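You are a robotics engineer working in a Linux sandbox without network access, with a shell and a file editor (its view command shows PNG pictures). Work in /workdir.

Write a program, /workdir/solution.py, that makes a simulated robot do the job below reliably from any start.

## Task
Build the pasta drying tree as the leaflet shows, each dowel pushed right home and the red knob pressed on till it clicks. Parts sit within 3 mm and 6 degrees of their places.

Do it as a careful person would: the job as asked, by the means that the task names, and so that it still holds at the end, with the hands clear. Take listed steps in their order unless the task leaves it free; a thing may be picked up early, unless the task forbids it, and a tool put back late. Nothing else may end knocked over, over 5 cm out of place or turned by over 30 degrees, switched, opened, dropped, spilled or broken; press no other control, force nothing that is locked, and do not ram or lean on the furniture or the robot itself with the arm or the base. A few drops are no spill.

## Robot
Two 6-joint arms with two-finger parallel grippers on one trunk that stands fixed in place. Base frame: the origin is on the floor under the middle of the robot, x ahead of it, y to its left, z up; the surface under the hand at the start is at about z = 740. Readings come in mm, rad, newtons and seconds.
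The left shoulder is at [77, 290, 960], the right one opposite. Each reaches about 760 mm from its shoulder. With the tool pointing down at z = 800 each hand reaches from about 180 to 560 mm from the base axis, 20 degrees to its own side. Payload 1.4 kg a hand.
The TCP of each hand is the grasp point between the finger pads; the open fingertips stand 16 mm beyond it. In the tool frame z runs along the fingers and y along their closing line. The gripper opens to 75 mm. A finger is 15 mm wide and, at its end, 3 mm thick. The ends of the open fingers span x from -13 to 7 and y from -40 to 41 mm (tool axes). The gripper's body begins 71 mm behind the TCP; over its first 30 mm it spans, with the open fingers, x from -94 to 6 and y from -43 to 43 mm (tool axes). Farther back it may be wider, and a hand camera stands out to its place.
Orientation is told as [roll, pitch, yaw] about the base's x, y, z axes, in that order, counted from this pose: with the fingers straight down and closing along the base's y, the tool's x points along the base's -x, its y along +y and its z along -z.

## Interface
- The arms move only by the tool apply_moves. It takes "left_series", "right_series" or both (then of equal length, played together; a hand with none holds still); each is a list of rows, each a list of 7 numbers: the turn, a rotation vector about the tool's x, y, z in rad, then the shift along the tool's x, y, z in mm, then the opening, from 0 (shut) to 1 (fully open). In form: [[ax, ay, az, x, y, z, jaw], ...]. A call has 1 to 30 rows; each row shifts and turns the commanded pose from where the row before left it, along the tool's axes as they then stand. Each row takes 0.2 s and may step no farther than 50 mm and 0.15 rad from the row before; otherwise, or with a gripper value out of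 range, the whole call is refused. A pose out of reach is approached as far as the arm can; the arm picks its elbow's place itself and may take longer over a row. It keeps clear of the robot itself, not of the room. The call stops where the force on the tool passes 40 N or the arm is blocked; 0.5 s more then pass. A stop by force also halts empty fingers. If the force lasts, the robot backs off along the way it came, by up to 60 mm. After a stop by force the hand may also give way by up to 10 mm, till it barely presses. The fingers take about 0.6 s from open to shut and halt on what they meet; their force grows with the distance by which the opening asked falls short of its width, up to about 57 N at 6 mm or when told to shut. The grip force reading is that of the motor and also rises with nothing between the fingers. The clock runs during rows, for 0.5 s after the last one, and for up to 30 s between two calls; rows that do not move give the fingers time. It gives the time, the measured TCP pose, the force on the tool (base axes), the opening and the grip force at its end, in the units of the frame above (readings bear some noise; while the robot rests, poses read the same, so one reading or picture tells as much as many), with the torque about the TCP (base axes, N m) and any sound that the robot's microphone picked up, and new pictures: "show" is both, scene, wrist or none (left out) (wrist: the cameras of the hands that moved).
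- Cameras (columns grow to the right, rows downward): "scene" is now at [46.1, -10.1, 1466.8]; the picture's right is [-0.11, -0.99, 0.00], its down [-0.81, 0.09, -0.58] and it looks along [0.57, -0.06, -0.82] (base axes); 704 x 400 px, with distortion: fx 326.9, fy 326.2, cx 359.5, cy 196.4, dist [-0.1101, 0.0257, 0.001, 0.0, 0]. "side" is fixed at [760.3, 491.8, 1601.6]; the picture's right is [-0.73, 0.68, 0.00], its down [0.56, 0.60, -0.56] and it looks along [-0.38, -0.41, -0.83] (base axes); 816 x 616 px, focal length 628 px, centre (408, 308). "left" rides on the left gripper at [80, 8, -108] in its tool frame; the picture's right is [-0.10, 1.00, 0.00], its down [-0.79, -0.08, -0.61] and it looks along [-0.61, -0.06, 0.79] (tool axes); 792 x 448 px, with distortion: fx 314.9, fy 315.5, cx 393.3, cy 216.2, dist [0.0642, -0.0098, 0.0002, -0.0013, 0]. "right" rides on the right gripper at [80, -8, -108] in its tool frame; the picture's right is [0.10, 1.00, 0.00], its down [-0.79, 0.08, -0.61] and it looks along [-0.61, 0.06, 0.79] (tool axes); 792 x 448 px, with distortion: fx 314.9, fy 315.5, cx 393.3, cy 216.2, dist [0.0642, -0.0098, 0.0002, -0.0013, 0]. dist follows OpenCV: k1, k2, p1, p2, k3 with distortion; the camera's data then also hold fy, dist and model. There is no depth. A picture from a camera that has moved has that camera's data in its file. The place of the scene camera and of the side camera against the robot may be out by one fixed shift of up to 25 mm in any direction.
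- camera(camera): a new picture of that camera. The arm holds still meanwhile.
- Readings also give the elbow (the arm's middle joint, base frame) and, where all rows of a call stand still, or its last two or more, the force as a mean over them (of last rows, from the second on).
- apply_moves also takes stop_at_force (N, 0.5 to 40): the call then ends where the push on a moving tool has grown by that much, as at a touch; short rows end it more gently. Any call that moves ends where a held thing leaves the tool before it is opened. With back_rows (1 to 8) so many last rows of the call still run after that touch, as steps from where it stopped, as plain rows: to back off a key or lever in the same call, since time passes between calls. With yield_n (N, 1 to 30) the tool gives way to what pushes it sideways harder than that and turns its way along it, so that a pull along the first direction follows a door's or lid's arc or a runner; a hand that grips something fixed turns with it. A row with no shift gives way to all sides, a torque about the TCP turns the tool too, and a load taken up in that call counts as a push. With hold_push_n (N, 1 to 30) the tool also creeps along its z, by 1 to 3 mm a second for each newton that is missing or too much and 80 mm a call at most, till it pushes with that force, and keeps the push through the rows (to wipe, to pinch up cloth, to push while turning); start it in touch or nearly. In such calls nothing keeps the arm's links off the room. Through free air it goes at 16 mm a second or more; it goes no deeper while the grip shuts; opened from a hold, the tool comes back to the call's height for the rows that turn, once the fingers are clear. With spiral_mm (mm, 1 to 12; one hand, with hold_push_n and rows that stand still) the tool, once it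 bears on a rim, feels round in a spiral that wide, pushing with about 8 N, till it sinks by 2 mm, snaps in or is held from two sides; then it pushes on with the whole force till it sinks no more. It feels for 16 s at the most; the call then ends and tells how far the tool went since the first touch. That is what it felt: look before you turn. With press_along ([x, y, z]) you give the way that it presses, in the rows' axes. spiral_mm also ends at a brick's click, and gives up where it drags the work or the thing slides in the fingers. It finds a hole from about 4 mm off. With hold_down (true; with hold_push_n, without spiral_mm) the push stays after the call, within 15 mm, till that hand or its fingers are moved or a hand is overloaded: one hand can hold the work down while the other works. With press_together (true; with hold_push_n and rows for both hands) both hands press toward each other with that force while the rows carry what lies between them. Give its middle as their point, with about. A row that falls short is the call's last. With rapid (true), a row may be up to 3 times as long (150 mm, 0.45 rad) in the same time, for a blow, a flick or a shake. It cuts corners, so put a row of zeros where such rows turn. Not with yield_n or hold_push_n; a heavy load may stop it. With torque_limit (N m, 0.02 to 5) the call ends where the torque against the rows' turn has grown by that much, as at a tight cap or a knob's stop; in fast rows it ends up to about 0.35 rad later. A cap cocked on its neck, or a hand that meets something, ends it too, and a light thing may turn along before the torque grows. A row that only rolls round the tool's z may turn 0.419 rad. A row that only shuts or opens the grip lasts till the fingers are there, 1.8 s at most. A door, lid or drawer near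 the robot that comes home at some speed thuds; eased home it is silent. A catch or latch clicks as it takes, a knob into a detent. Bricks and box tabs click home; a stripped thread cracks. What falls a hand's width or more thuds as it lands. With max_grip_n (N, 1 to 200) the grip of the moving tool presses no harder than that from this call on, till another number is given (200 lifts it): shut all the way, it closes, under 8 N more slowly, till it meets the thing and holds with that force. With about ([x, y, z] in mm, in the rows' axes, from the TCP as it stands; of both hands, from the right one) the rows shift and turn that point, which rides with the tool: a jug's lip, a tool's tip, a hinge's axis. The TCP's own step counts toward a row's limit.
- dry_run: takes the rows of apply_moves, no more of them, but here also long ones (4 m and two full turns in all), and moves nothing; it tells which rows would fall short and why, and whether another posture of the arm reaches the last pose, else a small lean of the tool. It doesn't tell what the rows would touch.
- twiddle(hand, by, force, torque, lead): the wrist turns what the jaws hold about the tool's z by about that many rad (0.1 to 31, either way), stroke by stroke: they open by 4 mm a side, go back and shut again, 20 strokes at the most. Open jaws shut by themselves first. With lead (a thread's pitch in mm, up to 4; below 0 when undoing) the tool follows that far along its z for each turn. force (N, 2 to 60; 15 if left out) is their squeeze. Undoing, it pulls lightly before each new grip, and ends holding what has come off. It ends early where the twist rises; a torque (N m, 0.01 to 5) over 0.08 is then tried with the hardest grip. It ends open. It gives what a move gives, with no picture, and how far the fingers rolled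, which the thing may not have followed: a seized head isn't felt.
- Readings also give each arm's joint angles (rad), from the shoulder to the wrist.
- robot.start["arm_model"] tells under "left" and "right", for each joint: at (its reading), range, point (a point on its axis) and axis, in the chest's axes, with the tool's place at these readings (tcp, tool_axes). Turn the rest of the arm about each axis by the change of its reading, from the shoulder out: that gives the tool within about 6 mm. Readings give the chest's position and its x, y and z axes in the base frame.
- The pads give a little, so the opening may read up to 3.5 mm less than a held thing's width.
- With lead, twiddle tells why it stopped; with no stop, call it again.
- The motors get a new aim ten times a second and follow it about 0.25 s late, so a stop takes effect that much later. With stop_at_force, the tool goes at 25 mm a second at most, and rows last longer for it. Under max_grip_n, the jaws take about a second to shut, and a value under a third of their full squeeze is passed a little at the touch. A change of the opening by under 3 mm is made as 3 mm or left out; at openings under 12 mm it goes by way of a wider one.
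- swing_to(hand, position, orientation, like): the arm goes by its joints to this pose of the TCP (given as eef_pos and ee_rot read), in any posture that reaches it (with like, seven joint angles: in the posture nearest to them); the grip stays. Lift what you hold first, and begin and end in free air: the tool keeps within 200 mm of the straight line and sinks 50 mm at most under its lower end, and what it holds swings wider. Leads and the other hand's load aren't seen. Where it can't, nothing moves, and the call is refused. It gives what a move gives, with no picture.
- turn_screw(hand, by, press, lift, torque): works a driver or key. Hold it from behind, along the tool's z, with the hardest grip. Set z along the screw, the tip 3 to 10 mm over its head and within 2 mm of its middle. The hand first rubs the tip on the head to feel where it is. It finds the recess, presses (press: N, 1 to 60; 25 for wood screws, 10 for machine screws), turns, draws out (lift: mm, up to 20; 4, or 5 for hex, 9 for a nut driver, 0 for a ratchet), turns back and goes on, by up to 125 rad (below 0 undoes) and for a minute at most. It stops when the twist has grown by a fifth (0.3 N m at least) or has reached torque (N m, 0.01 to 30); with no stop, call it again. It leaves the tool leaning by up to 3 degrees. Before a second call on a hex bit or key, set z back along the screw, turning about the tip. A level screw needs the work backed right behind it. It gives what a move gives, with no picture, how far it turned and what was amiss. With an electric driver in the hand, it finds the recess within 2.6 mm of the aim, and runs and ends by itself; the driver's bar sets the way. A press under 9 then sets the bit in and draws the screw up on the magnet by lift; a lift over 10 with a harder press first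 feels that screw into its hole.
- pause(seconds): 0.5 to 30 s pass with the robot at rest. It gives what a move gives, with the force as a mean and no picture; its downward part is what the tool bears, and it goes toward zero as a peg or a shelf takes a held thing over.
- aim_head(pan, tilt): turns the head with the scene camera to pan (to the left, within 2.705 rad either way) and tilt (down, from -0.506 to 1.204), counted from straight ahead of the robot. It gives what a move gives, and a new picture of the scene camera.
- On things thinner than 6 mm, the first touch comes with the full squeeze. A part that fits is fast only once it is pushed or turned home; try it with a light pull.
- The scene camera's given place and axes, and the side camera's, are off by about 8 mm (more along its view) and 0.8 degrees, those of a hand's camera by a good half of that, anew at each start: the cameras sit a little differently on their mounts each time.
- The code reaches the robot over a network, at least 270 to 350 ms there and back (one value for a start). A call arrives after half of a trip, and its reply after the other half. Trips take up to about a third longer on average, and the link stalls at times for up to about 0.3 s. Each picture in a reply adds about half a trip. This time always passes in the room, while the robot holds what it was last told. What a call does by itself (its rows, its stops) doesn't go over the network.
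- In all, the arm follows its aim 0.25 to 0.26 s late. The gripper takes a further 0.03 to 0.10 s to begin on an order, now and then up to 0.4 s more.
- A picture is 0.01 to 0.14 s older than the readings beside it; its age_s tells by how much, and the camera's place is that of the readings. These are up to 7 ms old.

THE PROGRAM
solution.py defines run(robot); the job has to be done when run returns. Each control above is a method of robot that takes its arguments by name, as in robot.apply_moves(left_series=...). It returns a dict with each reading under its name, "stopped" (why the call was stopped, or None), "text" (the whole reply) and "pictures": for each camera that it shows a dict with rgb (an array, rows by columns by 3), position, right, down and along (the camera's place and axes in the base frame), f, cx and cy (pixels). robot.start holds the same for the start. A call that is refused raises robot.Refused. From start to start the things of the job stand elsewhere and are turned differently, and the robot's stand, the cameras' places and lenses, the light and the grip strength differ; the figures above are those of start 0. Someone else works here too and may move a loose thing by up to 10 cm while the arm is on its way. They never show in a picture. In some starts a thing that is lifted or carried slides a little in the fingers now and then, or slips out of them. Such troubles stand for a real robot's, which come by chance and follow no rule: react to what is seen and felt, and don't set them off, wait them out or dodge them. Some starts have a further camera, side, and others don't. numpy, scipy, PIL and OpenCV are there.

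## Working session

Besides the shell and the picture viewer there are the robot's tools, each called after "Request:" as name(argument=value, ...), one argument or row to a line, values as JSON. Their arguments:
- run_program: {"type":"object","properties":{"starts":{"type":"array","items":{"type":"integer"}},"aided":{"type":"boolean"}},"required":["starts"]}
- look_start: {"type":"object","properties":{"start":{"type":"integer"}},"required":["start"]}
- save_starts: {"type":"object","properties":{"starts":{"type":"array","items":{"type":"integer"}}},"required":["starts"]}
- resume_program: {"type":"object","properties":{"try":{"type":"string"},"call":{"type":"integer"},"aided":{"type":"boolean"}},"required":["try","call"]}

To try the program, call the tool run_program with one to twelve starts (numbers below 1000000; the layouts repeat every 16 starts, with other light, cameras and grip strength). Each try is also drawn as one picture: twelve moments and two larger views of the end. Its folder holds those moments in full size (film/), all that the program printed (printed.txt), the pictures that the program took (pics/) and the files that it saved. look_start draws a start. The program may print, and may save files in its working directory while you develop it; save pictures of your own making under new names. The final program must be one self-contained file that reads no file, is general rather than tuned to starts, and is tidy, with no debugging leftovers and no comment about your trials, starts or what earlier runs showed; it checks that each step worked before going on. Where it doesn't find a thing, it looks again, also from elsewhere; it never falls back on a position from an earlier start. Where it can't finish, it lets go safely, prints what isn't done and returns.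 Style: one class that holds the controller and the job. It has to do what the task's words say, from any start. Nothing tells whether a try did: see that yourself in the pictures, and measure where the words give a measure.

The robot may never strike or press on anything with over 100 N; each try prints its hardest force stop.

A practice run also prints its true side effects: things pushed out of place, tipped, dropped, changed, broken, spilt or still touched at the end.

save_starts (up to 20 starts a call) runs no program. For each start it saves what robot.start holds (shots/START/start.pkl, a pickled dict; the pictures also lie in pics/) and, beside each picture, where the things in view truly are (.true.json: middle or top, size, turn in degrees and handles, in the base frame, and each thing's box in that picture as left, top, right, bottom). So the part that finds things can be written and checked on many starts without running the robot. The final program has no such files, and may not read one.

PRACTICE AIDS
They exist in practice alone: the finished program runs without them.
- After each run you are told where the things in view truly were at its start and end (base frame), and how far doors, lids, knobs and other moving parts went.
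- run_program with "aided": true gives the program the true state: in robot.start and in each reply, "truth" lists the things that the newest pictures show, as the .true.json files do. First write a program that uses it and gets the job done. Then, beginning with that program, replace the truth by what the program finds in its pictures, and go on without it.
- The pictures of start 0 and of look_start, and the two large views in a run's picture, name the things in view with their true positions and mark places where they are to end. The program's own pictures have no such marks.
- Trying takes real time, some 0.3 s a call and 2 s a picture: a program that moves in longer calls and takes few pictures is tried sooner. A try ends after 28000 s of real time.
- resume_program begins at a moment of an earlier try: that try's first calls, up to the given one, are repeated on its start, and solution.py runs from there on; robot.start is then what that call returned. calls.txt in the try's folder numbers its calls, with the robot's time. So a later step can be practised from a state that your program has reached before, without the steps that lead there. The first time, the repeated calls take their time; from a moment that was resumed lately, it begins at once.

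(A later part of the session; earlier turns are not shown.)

```bash
cd /workdir/dev; cat src/55_survey.py src/60_motion.py
```

```text
    # ------------------------------------------------------------------------------------------ finding things

    def find_table(self, view):
        """Finds the table top by its colour, and the leaflet as the large grey patch that stands on it."""
        x, y = np.meshgrid(np.arange(100, 1100, 10.0), np.arange(-900, 900, 10.0), indexing='ij')
        cells = np.stack([x, y, np.full(x.shape, TABLE)], -1)
        points = carry(inverse(self.pose('scene')), cells)
        colour = np.log(sample(cv2.blur(view.image, (3, 3)), project(view, points)) + 5)
        hue = colour - colour.mean(-1, keepdims=True)
        usual = np.median(hue[(x > 300) & (x < 600) & (y > -400) & (y < 200)], 0)
        alike = length(hue - usual) < max(0.08, 0.55 * length(usual))
        self.table = ConvexHull(cells[patches(alike & in_picture(view, points), 0.04)][:, :2]).equations
        patch = cells[patches(~alike & (hue[..., 0] - hue[..., 2] < 0.35) & (self.inside_table(cells) > 0) & (x > 400))]
        if len(patch) > 60:
            angles = np.arange(-45, 46, 2) * DEGREE
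            depths = patch[:, :2] @ np.array([np.cos(angles), np.sin(angles)])
            fronts = depths < np.percentile(depths, 2, axis=0) + 15
            best = np.argmax(fronts.sum(0))
            self.spot('leaflet', frame(patch[fronts[:, best]].mean(0)) @ spin(Z, angles[best]) @ shift(x=-10), view)

    def inside_table(self, points):
        """How far points lie inside the table's edge."""
        return -(points[..., :2] @ self.table[:, :2].T + self.table[:, 2]).max(-1)

    def search(self, view, tone, thing, way, fallen=False):
        """Tries a thing in one stance all over the table, a fallen one also on the bars: gives poses and scores, the best first."""
        eye, middle = self.pose(view.camera), carry(way.pose, thing.middle)
        x, y = np.meshgrid(np.arange(100, 1000, thing.pitch), np.arange(-850, 850, thing.pitch))
        cells = np.stack([x, y, np.full(x.shape, TABLE)], -1)
        for name in [name for name in BARS if fallen and name in self.things()]:
            apart = np.abs(carry(inverse(self.pose(name)), cells))
            cells[np.all(apart[..., :2] < KINDS[name].boxes[0][1][:2], -1), 2] = TABLE + BAR_HEIGHT
        points = carry(inverse(eye), cells + middle[2] * Z)
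        pixels = project(view, points)
        red, green, blue = np.moveaxis(np.log(sample(cv2.blur(view.image, (3, 3)), pixels) + 5), -1, 0)
        likely = red - green > 0.55 if thing is KNOB else red - blue > 0.2
        leaflet = [blocker for name, blocker in self.blockers(view.camera).items() if name == 'leaflet']
        shown = visible(view, points.reshape(-1, 3), leaflet).reshape(likely.shape)
        free = np.isfinite(sample(tone, pixels)) | (cells[..., 2] > TABLE)
        spots = cells[likely & shown & free & (self.inside_table(cells) > -15)]
        rate = partial(relief, view, tone) if fallen else partial(contrast, tone)
        turned = spin(Z, way.turns) @ shift(*-middle[:2]) @ way.pose
        found = [scan(view, eye, rate, thing, turned, spots[first:first + 500]) for first in range(0, len(spots), 500)]
        poses, scores = (np.concatenate(part) for part in zip((frame()[None], [-1]), *found))
        order = np.argsort(-scores)
        return poses[order], scores[order]

    def has_fallen(self, name):
        return name in self.left_at and (name in self.dropped or name in self.seats)

    def touches(self, name, pose):
        return self.clearance(place_balls(pose, KINDS[name].balls), self.layout(name)) < 6

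    def places(self, view, tone, name):
        """Where a picture most likely shows a lost part, for each way in which it may rest: scores and poses."""
        found, fallen = [], self.has_fallen(name)
        least = 0.3 if name in self.parents.values() or fallen else 0.5
        for way in STANCES[name]:
            poses, scores = self.search(view, tone, KINDS[name], way, fallen)
            if fallen:
                scores -= (length(poses[:, :3, 3] - self.left_at[name]) / 1000) ** 2
            best = poses[np.argmax(scores)]
            if scores.max() > least and (not way.propped or self.touches(name, best)):
                found += [(scores.max(), pose) for pose in best @ way.alike]
            if found and not fallen:
                break
        return found

    def choose_place(self, name, places, view):
        """Of several places of a lost part, the one whose edges fit best and which a close look has not refuted."""
        state, scores = (dict(self.values), dict(self.parents), set(self.lost)), []
        self.put(name, None, frame(), spread(0, 0))
        covariance = self.covariance
        for score, pose in places:
            self.covariance = covariance.copy()
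            self.spot(name, pose, view)
            sights = self.sights([view], [name])
            self.fit(sights)
            refuted = sum(length(pose[:3, 2] - bad[:3, 2]) < 0.5 for other, bad in self.refuted if other == name)
            scores.append(2 * score + self.merit(sights) + self.judge(sights).get(name, 0) - 0.3 * refuted)
            self.values, self.parents, self.lost = (type(part)(part) for part in state)
        self.covariance = covariance
        return places[np.argmax(scores)][1]

    def spot(self, name, pose, view, fallen=False):
        """Enters a thing at a pose from a picture, so that it shares that camera's error. A fallen one may lean on another."""
        thing, eye = KINDS[name], self.pose(view.camera)
        doubt = level_spread(pose, 8, (20, 20, 12 if name in POSTS and stands(pose) else 3))
        ray = unit(carry(inverse(pose), eye[:3, 3]) - thing.middle)
        doubt[:3, :3] += np.outer(ray, ray) * 300 ** 2
        self.put(name, view.camera, inverse(eye) @ pose, doubt)
        self.hang(name, None)
        leans = (fallen or self.has_fallen(name) or name in POSTS and not stands(pose)) and self.touches(name, pose)
        self.rest(name, self.pose(name), 15 if leans else 0.2)
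        self.lost.discard(name)
        self.unchecked.add(name)

    def rest(self, name, pose, doubt):
        """Tells the filter that a thing lies as high and as level as at this pose."""
        self.pin(name, None, pose, level_spread(pose, (1e3, 1e3, doubt), (doubt / 2, doubt / 2, 1e3)))

    def bed(self, name):
        """Tells the filter that a thing touches the table, unless it was seen to lie on something else."""
        pose = self.pose(name)
        height = carry(pose, KINDS[name].fine.points)[:, 2].min() - TABLE
        if height < 10:
            self.loosen(name, spread(abs(height), 0))
            self.rest(name, shift(z=-height) @ pose, 0.3)

    def jog(self, name, shift_doubt, turn_doubt):
        """Allows for a thing's having slid on the table."""
        self.loosen(name, level_spread(self.pose(name), (shift_doubt, shift_doubt, 0), (0, 0, turn_doubt)))

    def refit(self, name, views):
        """Looks for a held part that may have slid between the pads, from several first guesses. Gives its support."""
        sights, values, covariance, fits = self.sights(views, [name]), self.values, self.covariance, []
        if not sights:
            return 1.0
        lengthwise = spread(np.where(KINDS[name].boxes[0][1] > 40, 6, 0.3), 0.3)
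        turns = [0] if name == 'knob' else np.arange(-18, 19, 6) * DEGREE
        for turn, slack in [(0, 0)] + [(turn, 1) for turn in turns]:
            self.values, self.covariance = {**values, name: spin(Y, turn) @ values[name]}, covariance.copy()
            turned = adjoint(inverse(self.values[name]))
            for doubt in (turned @ spread((6, 0.5, 6), (1, 4, 1)) @ turned.T, lengthwise) if slack else [0]:
                self.loosen(name, doubt)
                self.fit(sights)
            merit, support = self.merit(sights), self.judge(sights).get(name, 1)
            fits.append((merit + 0.3 * support - 0.08 * slack, support, self.values, self.covariance))
            if not slack and min(merit, support) > 0.75:
                break
        _, support, *best = max(fits, key=lambda fit: fit[0])
        self.values, self.covariance = best if support > FOUND else (values, covariance)
        return support

    def rattle(self):
        """Allows for the joined parts' having moved within the play of their joints."""
        for name, join in self.placed.items():
            self.loosen(name if self.parents[name] == join.base else join.base, join.wobble ** 2 * spread(0.8, (0.5, 0.5, 1.2)))
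            self.pin(name, join.base, self.seats[name], spread(0.35, (0.9, 0.9, 3.0)))

    def loose(self):
        return [name for name in self.parts() if self.parents[name] is None]

    def strays(self):
        """The parts that may have gone elsewhere: the loose ones, and those that fell over their seats."""
        return [name for name in self.parts() if self.parents[name] is None or name in self.dropped and self.on_seat(name)]

    def missing(self):
        return [name for name in self.lost if KINDS[name].tracked]

    def on_seat(self, name):
        """Whether a part was last known on its seat, but not yet found to be home."""
        return name in self.seats and name not in self.placed and self.parents[name] in KINDS

    def unexplained(self, view):
        """A picture's tone, blanked where it shows parts that are accounted for."""
        tone = view.tone.copy()
        for name in KINDS:
            if name in self.parts() or self.on_seat(name) and self.parents[name] in self.parts():
                blank(view, self.pose(view.camera), tone, KINDS[name], self.pose(name))
        return tone

    def pick_out(self, view):
        """Looks in one picture for all the parts that are lost."""
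        eye, tone, found = self.pose(view.camera), self.unexplained(view), {}
        if 'rack' not in self.lost:
            blank(view, eye, tone, RACK, self.pose('rack'))
        for name in ('foot', 'cross', 'drilled', 'plain', 'knob'):
            if name in self.lost and not (name != 'foot' and 'foot' in self.lost and self.parents.get('cross') == 'foot'):
                places = self.places(view, tone, name)
                if places:
                    found[name] = places[0][1] if len(places) == 1 else self.choose_place(name, places, view)
                    blank(view, eye, tone, KINDS[name], found[name])
        if 'foot' in found and 'cross' in found:
            bars = (found['foot'] @ spin(Z, np.pi / 2), found['cross'])
            nearby = shift(*mesh((-4, 0, 4), (-8, -4, 0, 4, 8)))
            holes = [max(darkness(view, CROSS, pose) for pose in inverse(eye) @ bar @ nearby) for bar in bars]
            if holes[0] > holes[1]:
                found['cross'], found['foot'] = bars[0], bars[1] @ spin(Z, np.pi / 2)
        elif 'foot' in found and self.parents.get('cross') == 'foot':
            turn = heading(found['foot'][:3, 0]) - heading(self.pose('foot')[:3, 0])
            found['foot'] = found['foot'] @ spin(Z, wrapped(turn, np.pi / 2) - turn)
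        for name, pose in found.items():
            self.spot(name, pose, view)
        if 'foot' not in self.lost:
            found.update(self.pick_out_dowels(view, self.unexplained(view)))
        for name in found:
            self.doubt(self.see([view], [name]), [name])
            self.jog(name, 1.5, 0.5)
        if 'rack' in self.lost and not self.lost.intersection(DOWELS):
            middles = np.array([carry(self.pose(name), DOWEL.middle) for name in DOWELS])
            self.spot('rack', shift(*middles.mean(0)[:2], TABLE) @ spin(Z, heading(self.pose(DOWELS[0])[:3, 2])), view)

    def pick_out_dowels(self, view, tone):
        """Enters the lost dowels that a picture shows, on their rest or wherever they have fallen."""
        missing, found = [name for name in DOWELS if name in self.lost], {}
        if not missing:
            return found
        poses, scores = self.search(view, tone, DOWEL, ON_RACK)
        poses = poses[scores > 0.45]
        while missing and len(poses):
            name = missing.pop(0)
            found[name], middle, fallen = poses[0], carry(poses[0], DOWEL.middle), False
            if 'rack' not in self.lost:
                on_rack = inverse(self.pose('rack')) @ poses[0]
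                fallen = abs(on_rack[0, 2]) < 0.99 or np.any(np.abs(carry(on_rack, DOWEL.middle)[:2]) > (40, 160))
            ray = middle - self.pose(view.camera)[:3, 3]
            self.spot(name, frame(fallen * ray * (5 - RACK_HEIGHT) / ray[2]) @ poses[0], view, fallen)
            apart = np.abs(carry(inverse(poses[0]), carry(poses, DOWEL.middle)) - DOWEL.middle)
            poses = poses[(apart[:, 1] > 25) | (apart[:, 2] > 150)]
        return found

    def doubt(self, seen, names):
        """Gives up those of the named things that were not where they should have shown."""
        self.lost.update(self.unseen(names, seen))

    # ------------------------------------------------------------------------------------------ room to move

    def posture(self, hand, poses):
        """The joint readings at which the hand truly has these poses."""
        return joints_at(hand, poses @ inverse(self.values[f'{hand} hand'])) - self.values[f'{hand} arm']

    def layout(self, *but):
        """The poses of all things but the named ones and what rides on them."""
        return {name: self.pose(name) for name in self.things() if not set(but).intersection(self.lineage(name))}

    def cargo(self, name):
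        """The balls that fill a thing and all that rides on it, in the frame of that thing or hand."""
        back = inverse(self.pose(name))
        return np.vstack([np.zeros((0, 4))] + [place_balls(back @ self.pose(other), KINDS[other].balls)
                                               for other in self.riders(name)])

    def body(self, hand, joints, gap, cargo):
        """The balls that fill an arm in these postures: those of the fingers and their load, and all the others."""
        arm = arm_at(hand, joints + self.values[f'{hand} arm'])
        tool = arm.tool @ self.values[f'{hand} hand']
        return (place_balls(tool, np.vstack([finger_balls(gap), cargo])),
                np.concatenate([place_balls(tool, HAND_BALLS), link_balls(arm)], -2))

    def balls(self, hand):
        """The room that an arm claims from the other one."""
        ends, rest = self.body(hand, self.joints[hand], self.gap[hand], self.cargo(f'{hand} hand'))
        return np.vstack([ends, rest + (0, 0, 0, ARM_GUARD)])

    def room(self, hand, joints, gap, layout, cargo=np.zeros((0, 4)), touch=(), other=None):
        """How far an arm keeps from everything in each posture. The fingers may touch the things named in touch."""
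        ends, rest = self.body(hand, joints, gap, cargo)
        whole = np.concatenate([ends, rest], -2)
        gaps = [(whole[..., 2] - whole[..., 3]).min(-1) - TABLE, gap_to_box(whole, *ROBOT_PLATE), gap_to_box(whole, *ROBOT_MAST)]
        gaps.append(gap_to_box(whole[..., :-sum(map(len, LINK_BALLS)), :], frame(SHOULDER[hand]), ARM_FOOT))
        for name, pose in layout.items():
            gaps += [gap_to_box(rest if name in touch else whole, pose @ centre, half) for centre, half in KINDS[name].boxes]
        if other is not None:
            gaps.append(gap_to_balls(whole, other))
        return np.where(leeway(joints) < 0, -50, np.min(gaps, 0))

    def route(self, hand, goal, margin=22.0):
        """Postures that lead from the present one to goal, clear of everything; none if no way is found."""
        start = np.clip(self.joints[hand], JOINT_LOW + 1e-3, JOINT_HIGH - 1e-3)
        setting = dict(gap=max(self.gap[hand], self.jaw[hand]), layout=self.layout(f'{hand} hand'),
                       cargo=self.cargo(f'{hand} hand'), other=self.balls(OTHER[hand]))
        ends = np.array([start, goal])
        end_room = self.room(hand, ends, **setting)

        def travel(a, b):
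            return length((a - b) * JOINT_LEVER)

        def clear(a, b):
            way = np.linspace(a, b, int(travel(a, b) / 12) + 2)
            needed = np.minimum(margin, (end_room - 1 + 0.08 * travel(way[:, None], ends)).min(1))
            return np.all(self.room(hand, way, **setting) >= needed)

        if clear(start, goal):
            return [goal]
        random = np.random.default_rng(int(margin))
        scatter = random.normal(0, 0.35, (1200, 6)) * random.uniform(0.3, 1.5, (1200, 1))
        vias = start + random.uniform(-0.1, 1.1, (1200, 1)) * (goal - start) + scatter
        over_table = np.all(np.abs(arm_at(hand, vias).tool[:, :3, 3] - (400, 0, 950)) < (300, 560, 300), 1)
        vias = vias[over_table & (self.room(hand, vias, **setting) > margin + 5)]
        vias = vias[np.argsort(travel(vias, start) + travel(vias, goal))]
        vias = np.vstack([vias[:130], vias[130::4]])
        out, back = [], []
        for via in vias:
            leaves, arrives = clear(start, via), clear(via, goal)
            if leaves and arrives:
                return [via, goal]
            out += [via] * bool(leaves)
            back += [via] * bool(arrives)
        pairs = sorted(((a, b) for a in out for b in back), key=lambda p: travel(start, p[0]) + travel(*p) + travel(p[1], goal))
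        for a, b in pairs[:200]:
            if clear(a, b):
                return [a, b, goal]
        return self.route(hand, goal, margin / 2) if margin > 10 else []

    # ------------------------------------------------------------------------------------------ moving

    def send(self, ways):
        """Leads the hands' aims through these postures, a row each, and lets them come to rest."""
        count = max(map(len, ways.values())) + 1
        ways = {hand: np.vstack([self.aim[hand], way, np.repeat(way[-1:], count - len(way), 0)]) for hand, way in ways.items()}
        for first in range(0, count, 30):
            parts, series = {hand: way[first:first + 31] for hand, way in ways.items()}, {}
            for hand, part in parts.items():
                tools = arm_at(hand, part).tool
                steps = [twist_of(step).tolist() for step in inverse(tools[:-1]) @ tools[1:]]
                series[f'{hand}_series'] = [[*step[3:], *step[:3], self.jaw[hand] / FULL_GAP] for step in steps]
            reply = self.robot.apply_moves(**series)
            self.read(reply)
            self.snapped |= bool(re.search('heard:.*(snap|click)', reply['text']))
            short = re.search(r'out of reach.*?row (\d+)', reply['text'])
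            for hand, part in parts.items():
                row = int(short[1]) if short else len(part) + 1
                self.aim[hand] = self.joints[hand] if reply['stopped'] else part[min(row, len(part)) - 1:row + 1].mean(0)
            if reply['stopped'] or short:
                raise RuntimeError(reply['stopped'] or 'the robot cut a move short')

    def paced(self, hand, way, stride):
        """Picks rows from a dense way: easing in and out, and stride mm long at the most."""
        way = np.vstack([self.aim[hand], way])
        tools = arm_at(hand, way).tool
        steps = inverse(tools[:-1]) @ tools[1:]
        turns = Rotation.from_matrix(steps[:, :3, :3]).magnitude()
        along = np.r_[0, np.cumsum(np.maximum(length(steps[:, :3, 3]), 300 * turns) + 1e-6)]
        shares = np.linspace(0, 1, int(1.5 * along[-1] / stride) + 2)[1:]
        return np.column_stack([np.interp(along[-1] * shares ** 2 * (3 - 2 * shares), along, column) for column in way.T])

    def aims(self, hand, way):
        """The aims under which the soft, rubbing joints follow a way of postures."""
        lead = np.clip((way - np.vstack([self.joints[hand], way[:-1]])) * len(way) / 1e-3, -1, 1)
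        return way + self.trim[hand] + JOINT_FRICTION * lead

    def travel(self, hand, goal):
        """Goes to a posture, round whatever is in the way."""
        corners = [self.joints[hand], *self.route(hand, goal)]
        if len(corners) < 2:
            raise RuntimeError(f'the {hand} arm finds no free way')
        for start, end in zip(corners, corners[1:]):
            self.send({hand: self.paced(hand, self.aims(hand, np.linspace(start, end, 30)[1:]), 38)})

    def slide(self, hand, pose, stride=15.0):
        """Goes straight to a pose."""
        way = self.posture(hand, glide(self.pose(f'{hand} hand'), pose, np.linspace(0, 1, 13)[1:]))
        if leeway(way).min() < -0.04:
            raise RuntimeError(f'the {hand} arm does not reach')
        self.send({hand: self.paced(hand, self.aims(hand, way), stride)})

    def nudge(self, hand, pose, tolerance=0.7):
        """Goes straight to a pose in free air, and trims the aim until the readings agree."""
        goal = self.posture(hand, pose)
        self.slide(hand, pose)
        for _ in range(3):
            miss = twist_of(inverse(arm_at(hand, goal).tool) @ arm_at(hand, self.joints[hand]).tool)
            if length(miss * (1, 1, 1, 120, 120, 120)) < tolerance:
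                break
            self.trim[hand] = self.trim[hand] + 0.7 * np.clip(goal - self.joints[hand], -0.03, 0.03)
            self.send({hand: self.aims(hand, goal[None])})

    def advance(self, hand, way):
        """Shifts a hand's aim along a vector at an even pace, so that what the joints bear stays the same."""
        shares = np.linspace(0, 1, int(length(way) / 3) + 2)
        postures = self.posture(hand, frame(np.outer(shares, way)) @ self.pose(f'{hand} hand'))
        self.send({hand: self.aim[hand] + postures[1:] - postures[0]})

    def lead(self, hand, joints, point, force):
        """By how much the joints' aims must lead these postures for the hand to push with this force at this point."""
        arm = arm_at(hand, joints + self.values[f'{hand} arm'])
        return np.cross(arm.axes, point - arm.points) @ force / JOINT_STIFFNESS

    def lean(self, postures, point, forces):
        """Makes hands push from these postures with these forces; they get there in step, and bend a little."""
        leads = {hand: self.lead(hand, joints, point, forces[hand]) for hand, joints in postures.items()}
        share = LONGEST_LEAD / max([LONGEST_LEAD] + [np.abs(lead).max() for lead in leads.values()])
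        aims = {hand: joints + self.trim[hand] + share * leads[hand] for hand, joints in postures.items()}
        ways = {hand: length((aim - self.aim[hand]) * JOINT_LEVER) for hand, aim in aims.items()}
        for hand, way in ways.items():
            self.loosen(f'{hand} hand', spread(0.03 * way, 0.01 * way))
        if max(ways.values(), default=0) > 1:
            self.send({hand: np.linspace(self.aim[hand], aim, 3 + int(max(ways.values()) / 8))[1:] for hand, aim in aims.items()})

    def relax(self):
        """Lets the hands stop pushing where they are."""
        busy = [hand for hand in HANDS if hand in self.taken or np.abs(self.aim[hand] - self.joints[hand]).max() > 0.03]
        self.lean({hand: self.joints[hand] for hand in busy}, np.zeros(3), dict.fromkeys(busy, np.zeros(3)))

    def set_jaws(self, hand, gap):
        self.jaw[hand] = gap
        self.send({hand: self.aim[hand][None]})

    def park(self, hand):
        """Takes a hand out of the way, unless it holds something."""
        goal = joints_at(hand, PARK[hand])
        if hand not in self.taken and length(goal - self.joints[hand]) > 0.1:
            self.travel(hand, goal)

    def withdraw(self, hand):
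        """Draws an empty hand out of a tight place: back along its fingers, or else upward."""
        now = self.pose(f'{hand} hand')
        poses = np.array([now, now @ shift(z=-STAND_OFF), shift(z=STAND_OFF) @ now])
        room = self.room(hand, self.posture(hand, poses), self.gap[hand], self.layout(), other=self.balls(OTHER[hand]))
        if room[0] < 20 and room[1:].max() > room[0]:
            self.slide(hand, poses[1 if room[1] > room[0] else 2])

    def watch(self, hand, point, distance, pitch, through=(), drop=0.0):
        """Brings a hand's camera to where it has a free view of a point, and leaves the other arm room to sink by drop."""
        bearing = heading(point - SHOULDER[hand])
        yaws, pitches, ranges = mesh(np.arange(-75, 76, 15) * DEGREE, np.arange(0, 76, 12.5) * DEGREE, distance * np.array([1, 1.2, 1.5, 1.9]))
        sight = self.values[hand][:3, 3] + np.outer(ranges, (-np.sin(0.35), 0, np.cos(0.35)))
        poses = frame(point) @ hand_down(pitches, bearing + yaws) @ frame(-sight)
        joints = self.posture(hand, poses)
        other = np.vstack([self.balls(OTHER[hand]) + (0, 0, -share * drop, 10) for share in (0, 1)])
        room = self.room(hand, joints, self.gap[hand], self.layout(f'{hand} hand'), other=other)
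        costs = strain(joints) + 2 * (pitches - pitch) ** 2 + 2 * (ranges / distance - 1) + np.clip(35 - room, 0, None) / 15
        for k in [k for k in np.argsort(costs) if room[k] > 15][:60]:
            eye = poses[k] @ self.values[hand]
            before = carry(inverse(eye), point) * (1 - 32 / ranges[k])
            if any(hidden(carry(inverse(pose), before[None]), inverse(pose)[:3, 3], solids, 8)[0]
                   for name, (solids, pose, _) in self.blockers(hand, eye).items() if name not in (f'{hand} hand', *through)):
                continue
            if self.route(hand, joints[k]):
                self.travel(hand, joints[k])
                return True
        return False
```

```bash
cd /workdir/dev; cat src/70_steps.py src/75_carry.py
```

```text
    # ------------------------------------------------------------------------------------------ getting ready

    def get_ready(self):
        """Parks the hands, measures where their cameras sit, and finds the table."""
        for hand in HANDS:
            views = [view_of(hand, self.robot.start['pictures'][hand])]
            self.travel(hand, joints_at(hand, shift(z=20) @ glide(self.pose(f'{hand} hand'), PARK[hand], [0.5])[0]))
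            views.append(self.photo(hand))
            self.park(hand)
            self.find_mount(hand, views + [self.photo(hand)])
        self.find_table(self.overview(0.0))
        self.survey()

    def overview(self, pan):
        view = view_of('scene', self.robot.aim_head(pan=pan, tilt=1.0)['pictures']['scene'])
        self.values['neck'] = view.given
        return view

    def survey(self):
        """Looks over the table till every part is found: from the head, then from the hands. What is nowhere else is on its seat."""
        for hand in HANDS:
            self.park(hand)
        for pan in (0.0, -0.35, 0.35):
            view = self.overview(pan)
            self.doubt(self.see([view]), self.strays())
            self.pick_out(view)
            if not self.missing():
                break
        if pan:
            self.overview(0.0)
        for hand, point in LOOKOUTS:
            if self.missing() and hand not in self.taken and self.watch(hand, np.array(point), 380, 0.3, KINDS):
                view = self.photo(hand)
                self.see([view])
                self.pick_out(view)
                self.park(hand)
        self.lost -= set(filter(self.on_seat, self.lost))

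    def glance(self):
        """Looks whether a loose part has been moved meanwhile, and if so, where to."""
        self.doubt(self.see([self.photo('scene')]), self.loose())
        if self.missing():
            self.survey()

    def free_hands(self):
        return [hand for hand in HANDS if hand not in self.taken]

    def inspect(self, name):
        """Takes a close look at a thing with a hand's camera."""
        middle = carry(self.pose(name), KINDS[name].middle)
        for hand in sorted(self.free_hands(), key=lambda hand: length(middle - SHOULDER[hand])):
            if length(self.pose(f'{OTHER[hand]} hand')[:3, 3] - middle) < 350:
                self.park(OTHER[hand])
            if self.watch(hand, middle + 0.5 * (middle[2] - TABLE) * Z, 240, 0.45, [*self.riders(name), *self.dropped]):
                view = self.photo(hand)
                self.jog(name, 4, 2)
                seen = self.see([view])
                if (name in POSTS or self.has_fallen(name)) and seen.get(name, 0) > FOUND:
                    self.find_turn(name, view)
                    self.bed(name)
                    seen = self.see([view], [name])
                if name in seen and not self.unseen([name], seen):
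                    self.unchecked.discard(name)
                    return
        self.lost.add(name)
        self.refuted.append((name, self.pose(name)))
        raise RuntimeError(f'the {KINDS[name].label} is not where it was')

    def make_sure(self, name):
        """Sees to it that the place of a thing is known from close by."""
        if name not in self.things():
            self.survey()
        if name not in self.things():
            raise RuntimeError(f'the {KINDS[name].label} is nowhere to be seen')
        if name in self.unchecked:
            self.inspect(name)

    def unseen(self, names, seen):
        """Those of the named things that did not show. The parts of the tree are judged as one."""
        tree = {name: seen[name] for name in ('foot', *self.placed) if name in seen}
        return [name for name in names if (np.mean([*tree.values()]) if name in tree else seen.get(name, 1)) <= FOUND]

    def follow(self, names, *cameras):
        """Looks, allowing for the named things' having slid a little. Gives those of them that are not to be found."""
        views = [self.photo(camera) for camera in cameras]
        carried = [name for name in names if self.parents[name] not in (None, *KINDS) and self.riders(name) == [name]]
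        seen = self.see(views, [part for part in self.parts() if part not in carried])
        for name in [name for name in names if seen.get(name, 1) <= FOUND]:
            root = [node for node in self.lineage(name) if node in KINDS][-1]
            if self.on_seat(name):
                self.loosen(name, spread((0.3, 0.3, 8), 2))
            if self.parents[root] is None:
                self.jog(root, 10, 6)
            else:
                self.loosen(root, spread(6, 7))
            before, again = self.pose(root), self.see(views, self.riders(root))
            jump = length((self.pose(root) - before)[:3, 3])
            seen.update({part: support - max(0.2, jump / 60) for part, support in again.items()})
        seen.update({name: self.refit(name, views) for name in carried})
        return self.unseen(names, seen)

    def confirm(self, names, *cameras):
        """Looks, and gives up the step unless the named things are where they were thought to be."""
        missing = self.follow(names, *cameras)
        self.lost.update(name for name in missing if self.parents[name] is None or self.on_seat(name))
        if missing:
            raise RuntimeError(f'the {KINDS[missing[0]].label} is not where it was')

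    # ------------------------------------------------------------------------------------------ planning

    def ease(self, hand, holds, opening, layout, away, touch=()):
        """The cost of each of these poses for a hand that comes along its fingers, and can go by the vector away."""
        joints = self.posture(hand, np.array([holds, holds @ shift(z=-STAND_OFF), frame(away) @ holds]))
        costs, reached = np.full(holds.shape[:-2], np.inf), leeway(joints).min(0) > 0.02
        if reached.any():
            room = self.room(hand, joints[:2, reached], opening, layout, touch=touch).min(0)
            costs[reached] = np.where(room > 1, strain(joints[:, reached]).mean(0) + np.clip(10 - room, 0, None) / 10, np.inf)
        for bad in self.bad_holds:
            costs += 2 * (np.abs((holds - bad) * (60, 60, 60, 1)).max((-1, -2)) < 8)
        return costs

    def plan(self, name, goals, costs=0.0, away=LIFT * Z, hands=HANDS, grips=None, pose=None):
        """The best hand and grip for taking a thing to one of the goals, or None. costs are added by goal and grip."""
        grips, twins, plans = grips or GRIPS[name], KINDS[name].twins, []
        pose = self.pose(name) if pose is None else pose
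        for hand in [hand for hand in self.free_hands() if hand in hands]:
            taking = self.ease(hand, (pose @ twins)[:, None] @ grips.poses, grips.opening, {**self.layout(), name: pose}, LIFT * Z, [name])
            usable = np.isfinite(taking).any(0)
            if usable.any() and len(goals):
                putting = np.full((len(goals), len(usable)), np.inf)
                putting[:, usable] = self.ease(hand, goals[:, None] @ grips.poses[usable], grips.opening, self.layout(name), away)
                putting += costs
                totals = grips.costs + taking.min(0) + putting.min(0)
                best = np.argmin(totals)
                plans.append(Box(hand=hand, grip=grips.poses[best], width=grips.widths[best], weak=grips.weak[best], opening=grips.opening,
                                 cost=totals[best], twin=twins[np.argmin(taking[:, best])], goal=np.argmin(putting[:, best])))
        return min((plan for plan in plans if np.isfinite(plan.cost)), key=lambda plan: plan.cost, default=None)

    def clearance(self, balls, layout):
        """How far sets of balls keep from the things of a layout and from the table's edge."""
        gaps = [gap_to_box(balls, pose @ centre, half) for name, pose in layout.items() for centre, half in KINDS[name].boxes]
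        return np.min(gaps + [(self.inside_table(balls) - balls[..., 3]).min(-1) + 20, gap_to_box(balls, *ROBOT_PLATE)], 0)

    def free_places(self, name, stance):
        """Poses in which a thing can rest off the building site: first those that are handy and far from the table's edge."""
        x, y, turns = mesh(np.arange(230, 560, 30), np.arange(-500, 301, 30), np.arange(0, 360, 30) * DEGREE)
        poses = shift(x, y, TABLE) @ spin(Z, turns) @ shift(*-carry(stance, KINDS[name].middle)[:2]) @ stance
        balls = place_balls(poses, KINDS[name].balls)
        room = self.clearance(balls, self.layout(name))
        free = (room > 30) & ((length(balls[..., :2] - self.site) - balls[..., 3]).min(-1) > KEEP_OFF.get(name, SITE_RADIUS) + 10)
        shoulder = SHOULDER[PUSHER if name in DOWELS else HOLDER]
        costs = (np.abs(length(np.c_[x, y] - shoulder[:2]) - 330) / 60 + np.clip(80 - room, 0, None) / 20
                 + np.clip(170 - self.inside_table(np.c_[x, y]), 0, None) / 35 + length(np.c_[x, y] - self.pose(name)[:2, 3]) / 300)
        return poses[[k for k in np.argsort(costs, kind='stable') if free[k]]]

    # ------------------------------------------------------------------------------------------ carrying

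    def take_hold(self, name, plan):
        """Closes a hand on a thing, looking at it on the way in."""
        hand = plan.hand
        self.park(OTHER[hand])
        self.relabel(name, plan.twin)
        self.jaw[hand] = plan.opening
        self.travel(hand, self.posture(hand, self.pose(name) @ plan.grip @ shift(z=-STAND_OFF)))
        self.confirm([name], hand)
        self.slide(hand, self.pose(name) @ plan.grip @ shift(z=-22))
        self.confirm([name], hand)
        self.bad_holds.append(self.pose(name) @ plan.grip)
        self.nudge(hand, self.pose(name) @ plan.grip, 1.2)
        if length(self.miss(f'{hand} hand', name, plan.grip)[:3]) > 6:
            raise RuntimeError(f'the hand does not get to the {KINDS[name].label}')
        self.taken[hand] = Box(name=name, plan=plan, origin=self.pose(name), join=None)
        self.set_jaws(hand, 0.0)
        if not self.holds(hand):
            raise RuntimeError(f'the fingers missed the {KINDS[name].label}')
        self.bad_holds.pop()

    def holds(self, hand):
        width = self.taken[hand].plan.width
        return width - 5 < self.gap[hand] < width + 3

    def check_load(self, hand, *cameras):
        """Makes sure that a thing is still in the fingers, and measures how it lies in them."""
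        name = self.taken[hand].name
        if not self.holds(hand):
            raise RuntimeError(f'the {KINDS[name].label} has slipped out')
        self.loosen(name, spread(1.5, 1.5))
        self.confirm([name], *cameras)

    def can_put(self, hand, poses):
        """At which of these poses the hand can leave the thing that it holds, as that now lies in the fingers."""
        held = self.taken[hand]
        joints = self.posture(hand, self.holding(hand, poses))
        return self.room(hand, joints, held.plan.opening, self.layout(held.name)) > 0

    def check_grip(self, hand, pose):
        """Gives up the step if a thing has slid so far in the fingers that it cannot be put at this pose."""
        held = self.taken[hand]
        slid = twist_of(self.values[held.name] @ held.plan.grip)
        if length(slid * (1, 1, 1, 50, 50, 50)) > 6 and not self.can_put(hand, pose):
            raise RuntimeError(f'the {KINDS[held.name].label} has slid too far in the fingers')

    def pick_up(self, name, plan):
        self.take_hold(name, plan)
        self.hang(name, f'{plan.hand} hand')
        self.nudge(plan.hand, shift(z=LIFT) @ self.pose(f'{plan.hand} hand'), 5.0)
        self.check_load(plan.hand, plan.hand)

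    def let_go(self, hand):
        """Opens the fingers and draws them back."""
        held = self.taken.pop(hand)
        self.left_at[held.name] = self.pose(f'{hand} hand')[:3, 3]
        self.set_jaws(hand, held.plan.opening)
        back = self.pose(f'{hand} hand') @ shift(z=-STAND_OFF)
        if leeway(self.posture(hand, back)) > -0.04:
            self.slide(hand, back, 20)
        self.trim[hand] = np.zeros(6)

    def holding(self, hand, pose):
        """The pose of a hand at which the thing that it holds has this pose."""
        return pose @ inverse(self.values[self.taken[hand].name])

    def ground(self, name, pose):
        """Tells the filter that a thing now rests on the table, as it would at this pose."""
        self.uproot(name, None)
        self.loosen(name, spread(2, 2))
        self.rest(name, pose, 0.05)

    def set_down(self, hand, pose):
        """Puts a held thing down. One that has slid too far for that is righted by its touching down."""
        held = self.taken[hand]
        self.travel(hand, self.posture(hand, shift(z=LIFT) @ pose @ held.plan.grip))
        self.loosen(held.name, spread(1.5, 1.5))
        self.follow([held.name], hand)
        goal = self.holding(hand, pose) if self.can_put(hand, pose) else pose @ held.plan.grip
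        self.nudge(hand, shift(z=6) @ goal, 1.5)
        self.slide(hand, shift(z=-3) @ goal, 5)
        self.follow([held.name], hand)
        self.ground(held.name, pose)
        self.let_go(hand)
        self.confirm([held.name], hand)

    def is_handy(self, name, pose):
        """Whether a part that lay at this pose could be taken from there to where it belongs."""
        goals = shift(*self.site, TABLE + HEIGHTS[name]) @ SPINS if name in HEIGHTS else pose[None]
        hands = [PUSHER] if name in DOWELS else [HOLDER] if name == 'knob' else HANDS
        return self.plan(name, goals, hands=hands, pose=pose) is not None

    def ways_aside(self, name, pose, grips):
        """Yields plans for moving a thing to a free place, each with that place; those to a handy place come first."""
        places, others = self.free_places(name, pose), []
        for goals in np.array_split(np.vstack([places[:360], places[360::5]]), 50):
            plan = self.plan(name, goals, grips=grips)
            if plan:
                others.append((plan, goals[plan.goal]))
                goals = goals[[self.is_handy(name, goal) for goal in goals]]
                plan = self.plan(name, goals, grips=grips)
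            if plan:
                yield plan, goals[plan.goal]
        yield from others

    def resting_poses(self, name):
        """How a thing may be put down: as it should rest, or else in a way from which that can be reached."""
        now = self.pose(name)
        if name in DOWELS:
            return [shift(z=5) @ LAID]
        if name in POSTS and not stands(now):
            return [frame(), TOPPLED @ spin(Z, wrapped(heading(now[2, :2]), np.pi / 4) - heading(now[2, :2]))]
        if name == 'knob' and not stands(now):
            return [frame(), ROLLED, ROLLED @ FLIP]
        if name == 'cross' and not stands(now):
            return [frame(), on_edge(40 * DEGREE) @ (frame() if now[2, 0] < 0 else FLIP)]
        return [frame()]

    def put_aside(self, name):
        """Moves a thing to a free place, and rights it as far as it can."""
        self.make_sure(name)
        for pose in self.resting_poses(name):
            for grips in filter(None, (GRIPS[name], SPARE_GRIPS.get(name))):
                for plan, place in self.ways_aside(name, pose, grips):
                    self.pick_up(name, plan)
                    return self.set_down(plan.hand, place)
        self.tow(name)

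    def hooks(self, hand, name, end):
        """The best way for a fingertip to get behind one end of a bar and draw it towards the site: its cost and poses."""
        pose, (centre, half) = self.pose(name), KINDS[name].boxes[0]
        outward = end * pose[:3, np.argmax(half)]
        far = np.cross(Z, outward) * np.sign(np.cross(Z, outward) @ (pose[:3, 3] - (*BEST_SITE, TABLE)))
        corner = carry(pose, centre[:3, 3]) + half.max() * outward + np.median(half) * far
        insets, sides, yaws, pitches, rolls = mesh((-4, 0, 6, 15), (-1, 1), *(np.arange(*span) * DEGREE for span in (
            (-42, 43, 7), (-40, 81, 5), (-75, 76, 15))))
        holds = (frame(corner + 16 * far - np.outer(insets, outward)) @ hand_down(pitches, heading(corner - SHOULDER[hand]) + yaws)
                 @ spin(Z, rolls) @ shift(-2, sides * (FULL_GAP / 2 + 1), -13))
        moves = np.array([14 * outward + LIFT * Z, 14 * outward, 0 * Z, -30 * far - 22 * outward, -130 * far - 50 * outward])
        reached = np.flatnonzero(leeway(self.posture(hand, frame(moves[:2, None]) @ holds)).min(0) > 0.03)
        reached = reached[self.room(hand, self.posture(hand, holds[reached]), FULL_GAP, {name: pose}) > 0]
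        ways = frame(moves[:, None]) @ holds[reached]
        joints = self.posture(hand, ways)
        room = self.room(hand, joints, FULL_GAP, self.layout(name)).min(0)
        costs = np.where(room > 4, strain(joints).mean(0) + np.clip(10 - room, 0, None) / 4 - insets[reached] / 5, np.inf)
        return (costs.min(), hand, inverse(pose) @ ways[:, np.argmin(costs)]) if len(costs) else (np.inf, hand, None)

    def tow(self, name):
        """Draws a bar or a fallen post that no hand can grip towards the site, with a fingertip hooked behind one of its ends."""
        ways = [self.hooks(hand, name, end) for hand in self.free_hands() for end in (-1, 1)
                if name in BARS or name in POSTS and not stands(self.pose(name))]
        cost, hand, way = min(ways, key=lambda entry: entry[0], default=(np.inf, None, None))
        if not np.isfinite(cost):
            raise RuntimeError(f'no hand reaches the {KINDS[name].label}')
        self.park(OTHER[hand])
        self.jaw[hand] = FULL_GAP
        self.travel(hand, self.posture(hand, self.pose(name) @ way[0]))
        self.confirm([name], hand)
        self.nudge(hand, self.pose(name) @ way[1], 1.5)
        self.confirm([name], hand)
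        way = self.pose(name) @ way
        self.lost.add(name)
        for pose in (*way[2:], shift(z=LIFT) @ way[-1]):
            self.slide(hand, pose, 8)

    def fetch(self, name, goals, **options):
        """Picks a thing up with a grip that suits one of the goals; if need be it is first laid down more handily."""
        for _ in range(5):
            self.make_sure(name)
            plan = self.plan(name, goals, **options)
            if plan:
                self.pick_up(name, plan)
                return plan
            self.put_aside(name)
        raise RuntimeError(f'there is no grip on the {KINDS[name].label}')
```

```bash
cd /workdir/dev; cat src/80_join.py src/85_job.py src/90_run.py
```

```text
    # ------------------------------------------------------------------------------------------ joining

    def miss(self, name, base, place):
        """How a part lies off a place on its base, along and about the axes of that place."""
        return twist_of(inverse(self.pose(base) @ place) @ self.pose(name))

    def is_home(self, name, base):
        """The knob is home once it has clicked, and any other part once it is seen to be."""
        miss = self.miss(name, base, self.seats[name])
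        deep = self.snapped and miss[2] < 5 if name == 'knob' else miss[2] < 2.2
        return deep and length(miss[:2]) < 2.5 and length(miss[3:5]) < 4 * DEGREE

    def line_up(self, hand, name, base, place, tolerance):
        """Steers a held part to a place on its base, by what both hands' cameras see.

        Every try has the same run-up, so that the joints' friction repeats itself and can be trimmed away.
        """
        ends = self.posture(hand, self.holding(hand, self.pose(base) @ place @ shift(z=(0, 10))))
        run_up = np.copysign(np.maximum(np.abs(ends[1] - ends[0]), 0.016), ends[1] - ends[0])
        for attempt in range(7):
            self.check_grip(hand, self.pose(base) @ self.seats[name])
            goal = self.posture(hand, self.holding(hand, self.pose(base) @ place))
            start = goal + self.trim[hand] - JOINT_FRICTION * np.sign(run_up) + run_up
            self.send({hand: np.vstack([self.paced(hand, start[None], 15), start - np.outer((0, 0.5, 1), run_up)])})
            self.trim[hand] = self.trim[hand] + np.clip(goal - self.joints[hand], -0.03, 0.03) / (attempt + 1.2)
            self.loosen(name, spread(0.2, 0.1))
            self.confirm([name, base], *HANDS)
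            if length(self.miss(name, base, place) * (1, 1, 0.15, 20, 20, 20)) < tolerance * (1 + attempt / 10):
                break

    def feel(self, name, base):
        """Looks at a part that is being pushed, when it and its base may have given way. Gives how far it is from home."""
        if self.parents['foot'] is None:
            self.jog('foot', 0.5, 0.3)
        self.rattle()
        for hand in self.taken:
            self.loosen(f'{hand} hand', spread(1.5, 0.7))
            self.loosen(self.taken[hand].name, spread(0.5, 0.5))
        self.confirm([name, base], *HANDS)
        return self.miss(name, base, self.seats[name])[2]

    def pusher(self, hand, name, join):
        """Gives a function that pushes a held part in, as from some height. A hand that holds the base pushes back."""
        rest = self.pose(join.base)
        home, holds = rest @ self.seats[name], {each: self.holding(each, frame()) for each in self.taken}

        def push(force, height, bias=0.0):
            postures = {each: self.posture(each, rest @ hold) for each, hold in holds.items()}
            postures[hand] = self.posture(hand, home @ shift(z=height) @ holds[hand]) + bias
            self.lean(postures, home[:3, 3], {each: (-force if each == hand else force) * home[:3, 2] for each in holds})

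        return push

    def enter(self, hand, name, join):
        """Gets the end of a held part into its joint, with a light push under which the chamfers guide it.

        If it stops on the rim all the same, it backs off and aims a little aside.
        """
        seat = self.seats[name]
        for aside in ((0, 0), (0, 0), (0.8, 0), (-0.8, 0), (0, 0.8), (0, -0.8)):
            self.line_up(hand, name, join.base, shift(z=join.high) @ seat @ shift(*aside, join.depth + 6), join.play)
            push, axis = self.pusher(hand, name, join), (self.pose(join.base) @ seat)[:3, 2]
            self.advance(hand, (join.depth - 4 - self.miss(name, join.base, seat)[2]) * axis)
            push(LIGHT_PUSH, join.depth - 4)
            if self.feel(name, join.base) < join.depth - 3.5:
                return
            push(0.0, join.depth + 12)
        raise RuntimeError(f'the {KINDS[name].label} does not go in')

    def lodge(self, name, join, left):
        """Takes a part to sit in its joint, so far from home. The shallower it sits, the more it may droop."""
        droop = 1.5 + max(left, 0) / 6
        self.put(name, join.base, self.seats[name] @ shift(z=max(left - 1, 0)), spread((0.4, 0.4, 3), (droop, droop, 2)))

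    def press(self, hand, name, join):
        """Pushes a part home with a growing force, keeping it in line."""
        seat, push, hold = self.seats[name], self.pusher(hand, name, join), self.holding(hand, frame())
        left, force, bias = self.miss(name, join.base, seat)[2], 0.4 * join.firm, np.zeros(6)
        try:
            while force <= STRONGEST_PUSH and not (self.snapped if name == 'knob' else left <= 1.0 + (force > join.firm + 5)):
                push(force, max(left - 14, -3), bias)
                before, left = left, self.feel(name, join.base)
                in_line = self.posture(hand, self.pose(join.base) @ seat @ shift(z=left) @ hold)
                bias += 0.6 * np.clip(in_line - self.joints[hand], -0.05, 0.05)
                force += 0.0 if before - left > 5 else 3.0
        finally:
            self.lodge(name, join, left)
        push(min(STRONGEST_PUSH, max(join.firm, force + 3)), -2, bias)

    def regrip(self, name, join, costs, hands):
        """Takes hold again of a part that is on its seat but not home."""
        twins = inverse(self.seats[name]) @ join.seats
        alike = np.abs(twins[:, None] - KINDS[name].twins).max((2, 3)).min(1, keepdims=True) < 1e-6
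        plan = self.plan(name, self.pose(name) @ twins, np.where(alike, costs, np.inf), np.zeros(3), hands)
        if plan is None:
            raise RuntimeError(f'there is no grip on the {KINDS[name].label}')
        plan.twin, self.seats[name] = twins[plan.goal], join.seats[plan.goal]
        self.take_hold(name, plan)
        self.hang(name, f'{plan.hand} hand')
        return plan.hand

    def bring(self, name, join, costs, hands):
        """Fetches a part and holds it before its joint."""
        seats, away = self.pose(join.base) @ join.seats, shift(z=join.depth + 35)
        plan = self.fetch(name, seats, costs=costs, away=away[2, 3] * seats[0, :3, 2], hands=hands)
        self.seats[name], self.snapped = join.seats[plan.goal], False
        self.travel(plan.hand, self.posture(plan.hand, self.holding(plan.hand, self.pose(join.base) @ self.seats[name] @ away)))
        return plan.hand

    def mount(self, name, join, costs=0.0, hands=HANDS):
        """Puts a part on its base, pushes it home, and looks whether it is. A weak grip only serves to get it in."""
        base = join.base
        for _ in range(3):
            fresh = not self.on_seat(name)
            hand = (self.bring if fresh else self.regrip)(name, join, costs, hands)
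            self.taken[hand].join, weak = join, fresh and self.taken[hand].plan.weak
            if OTHER[hand] not in self.taken:
                self.watch(OTHER[hand], carry(self.pose(base) @ self.seats[name], join.depth * Z), 190, 0.7, [name, base], join.depth + 45)
            self.check_load(hand, *HANDS)
            if self.miss(name, base, self.seats[name])[2] > join.depth:
                self.enter(hand, name, join)
            if weak:
                self.lodge(name, join, self.miss(name, base, self.seats[name])[2])
            else:
                self.press(hand, name, join)
            self.relax()
            self.let_go(hand)
            self.feel(name, base)
            if not weak and self.is_home(name, base):
                self.placed[name] = join
                return
        raise RuntimeError(f'the {KINDS[name].label} is not home')

    # ------------------------------------------------------------------------------------------ the dowels

    def turn_tree(self, hole):
        """Turns the tree on its site, stroke by stroke, till a hole faces the pushing hand, and holds the post behind it."""
        for _ in range(10):
            now = self.pose('drilled')
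            turn = wrapped(PUSH_HEADING - heading((now @ MOUTHS[hole])[:3, 2]))
            back = self.site - now[:2, 3]
            faces = abs(turn) < 9 * DEGREE and length(back) < 30
            stroke = 0.0 if faces or length(back) > 50 else np.clip(1.05 * turn, -52 * DEGREE, 52 * DEGREE)
            goal = shift(*unit(back) * min(length(back), 8 if length(back) < 25 else 45)) @ now @ spin(Z, stroke)
            if HOLDER not in self.taken:
                plan = self.plan('drilled', goal[None], away=np.zeros(3), hands=[HOLDER], grips=steadying_grips([hole] if faces else range(8)))
                if plan is None:
                    raise RuntimeError('there is no grip on the tree')
                self.take_hold('drilled', plan)
                self.uproot('drilled', f'{HOLDER} hand')
                self.rattle()
                self.check_load(HOLDER, HOLDER)
                if faces:
                    return
            self.slide(HOLDER, self.holding(HOLDER, goal))
            self.relax()
            self.release_tree()
        raise RuntimeError('the tree does not turn')

    def release_tree(self):
        self.rattle()
        now = self.pose('foot')
        self.ground('foot', shift(*now[:2, 3], TABLE) @ spin(Z, heading(now[:3, 0])))
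        self.let_go(HOLDER)
        self.confirm(['drilled'], HOLDER)

    def pushing_costs(self, seats, grips):
        """For each seat and grip: how far the pusher's joints give, and how much the two arms' aims would clash."""
        joints = self.posture(PUSHER, seats[:, None] @ grips.poses)
        costs, reached = np.full(joints.shape[:-1], np.inf), leeway(joints) > 0
        joints, point, force = joints[reached], seats[0, :3, 3], STRONGEST_PUSH * seats[0, :3, 2]
        leads = {PUSHER: self.lead(PUSHER, joints, point, -force), HOLDER: self.lead(HOLDER, self.joints[HOLDER], point, force)}
        gaps = [gap_to_balls(hand_balls(arm_at(PUSHER, joints + share * leads[PUSHER]).tool, grips.opening * (share == 0)),
                             hand_balls(arm_at(HOLDER, self.joints[HOLDER] + share * leads[HOLDER]).tool, self.gap[HOLDER]))
                for share in np.linspace(0, 1, 9)]
        costs[reached] = (6 * np.abs(leads[PUSHER]).max(-1) + np.clip(-5 - np.min(gaps, 0), 0, None) / 6 + np.clip(25 - gaps[0], 0, None) / 6
                          + 10 * np.clip(-0.1 - leeway(joints + leads[PUSHER]), 0, None))
        return costs

    def choose_dowel(self, seats, costs):
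        """A loose dowel that the pushing hand can take: one that has fallen, or else the nearest."""
        spare = sorted((name for name in self.loose() if name in DOWELS),
                       key=lambda name: (name not in self.dropped, length(carry(self.pose(name), DOWEL.middle) - SHOULDER[PUSHER])))
        if not spare:
            raise RuntimeError('no dowel is to be seen')
        return next((name for name in spare if self.plan(name, seats, costs, np.zeros(3), [PUSHER])), spare[0])

    def add_dowel(self, hole):
        if HOLDER not in self.taken:
            self.make_sure('foot')
            self.clear_site()
        self.turn_tree(hole)
        join = DOWEL_JOINS[hole]
        seats = self.pose('drilled') @ join.seats
        costs = self.pushing_costs(seats, GRIPS[DOWELS[0]])
        self.mount(next(filter(self.on_seat, DOWELS), None) or self.choose_dowel(seats, costs), join, costs, [PUSHER])

    # ------------------------------------------------------------------------------------------ the steps

    def choose_site(self):
        """Picks where the tree is to stand: handy for both arms, clear of the fixed things, with few parts in the way."""
        self.make_sure('foot')
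        sites = np.column_stack(mesh(np.arange(360, 451, 10), np.arange(-140, 11, 10))).astype(float)
        middles = np.array([[[*site, TABLE, 0]] for site in sites])
        layout = self.layout()
        fixed = {name: pose for name, pose in layout.items() if name in ('rack', 'leaflet', *DOWELS)}
        costs = length((sites - BEST_SITE) / (30, 45)) ** 2 + np.clip(SITE_RADIUS - self.clearance(middles, fixed), 0, None) / 3
        for name, distance in KEEP_OFF.items():
            costs += 0.4 * (length(sites - layout[name][:2, 3]) < distance)
        self.site = sites[np.argmin(costs)]

    def clear_site(self, *but):
        """Moves the loose parts that are in the tree's way, or that would be out of reach once it stands."""
        for name in [name for name in self.loose() if name not in BARS + but]:
            pose = self.pose(name)
            if name in DOWELS and name not in self.dropped and pose[2, 3] > TABLE + RACK_HEIGHT - 5:
                continue
            distance = length(carry(pose, KINDS[name].balls[:, :3])[:, :2] - self.site).min()
            if distance < KEEP_OFF.get(name, SITE_RADIUS) or not self.is_handy(name, pose):
                self.put_aside(name)

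    def lay_foot(self):
        """Clears the site and lays the foot bar on it."""
        for name in ('cross', *POSTS, 'knob'):
            if name not in self.things():
                self.make_sure(name)
        self.choose_site()
        self.clear_site()
        turns = np.arange(0, 360, 10) * DEGREE
        goals = shift(*self.site, TABLE) @ spin(Z, turns)
        if self.clearance(place_balls(goals, FOOT.balls), self.layout('foot')).max() < 20:
            self.put_aside('cross')
        room = self.clearance(place_balls(goals, FOOT.balls), self.layout('foot'))
        costs = np.where(room > 15, np.clip(50 - room, 0, None) / 25 + 0.5 * np.cos(turns - PUSH_HEADING) ** 2, np.inf)
        plan = self.fetch('foot', goals, costs=costs[:, None])
        self.set_down(plan.hand, goals[plan.goal])

    def add_part(self, name):
        if HOLDER in self.taken:
            self.release_tree()
        self.glance()
        self.make_sure('foot')
        if name == 'cross' and name in self.loose() and length(self.pose('foot')[:2, 3] - self.site) > 25:
            self.lay_foot()
        self.clear_site(name)
        costs = 0.0
        if name == 'drilled':
            holes = self.pose('plain') @ JOINS[name].seats @ MOUTHS[0]
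            costs = 0.3 * np.abs(wrapped(heading(holes[:, :3, 2]) - PUSH_HEADING))[:, None]
        self.mount(name, JOINS[name], costs)

    def steps(self):
        steps = [('finding the parts', self.get_ready), ('the foot bar', self.lay_foot)]
        steps += [(f'the {KINDS[name].label}', partial(self.add_part, name)) for name in ('cross', *POSTS)]
        steps += [(f'dowel {hole + 1}', partial(self.add_dowel, hole)) for hole in range(8)]
        return steps + [('the knob', partial(self.add_part, 'knob'))]

    def give_back(self, hand):
        """Lets go of a thing where that is safe: on the table, in its joint, or back where it was taken from."""
        name, join = self.taken[hand].name, self.taken[hand].join
        miss = self.miss(name, join.base, self.seats[name]) if join else np.full(6, np.inf)
        entered = join.depth - miss[2] if length(miss[:2]) < 6 else -np.inf
        if not self.holds(hand):
            self.dropped.add(name)
        if self.parents[name] != f'{hand} hand':
            self.let_go(hand)
        elif self.riders(name) != [name]:
            self.release_tree()
        elif join and (entered > 11 or not self.holds(hand)):
            self.lodge(name, join, join.depth - (entered if self.holds(hand) else 7))
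            self.let_go(hand)
            self.lost.update(self.follow([name], *HANDS))
        elif not self.holds(hand):
            self.hang(name, None)
            self.lost.add(name)
            self.let_go(hand)
        else:
            if entered > -30:
                self.taken[hand].join = None
                self.advance(hand, (entered + 35) * (self.pose(join.base) @ self.seats[name])[:3, 2])
            self.park(OTHER[hand])
            self.set_down(hand, self.taken[hand].origin)

    def recover(self):
        """Frees both hands after a failed step, and looks anew where everything is."""
        self.relax()
        for hand in (PUSHER, HOLDER):
            if hand in self.taken:
                self.give_back(hand)
            self.withdraw(hand)
        self.unchecked.update(self.loose())
        self.survey()
        for name in self.dropped.intersection(self.loose()):
            self.inspect(name)

    def attempt(self, label, step):
        for tried in range(TRIES):
            try:
                if tried:
                    self.recover()
                step()
                return True
            except Exception as trouble:
                print(f'Trouble with {label}: {trouble}')
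        return False

    def finish(self):
        """Leaves the hands empty and clear of the work."""
        if self.taken:
            self.recover()
        for hand in HANDS:
            self.park(hand)

    def run(self):
        steps = self.steps()
        for number, (label, step) in enumerate(steps):
            if not self.attempt(label, step):
                print('Not done: ' + ', '.join(label for label, _ in steps[number:]) + '.')
                break
        self.attempt('clearing the hands', self.finish)


def run(robot):
    Job(robot).run()
```

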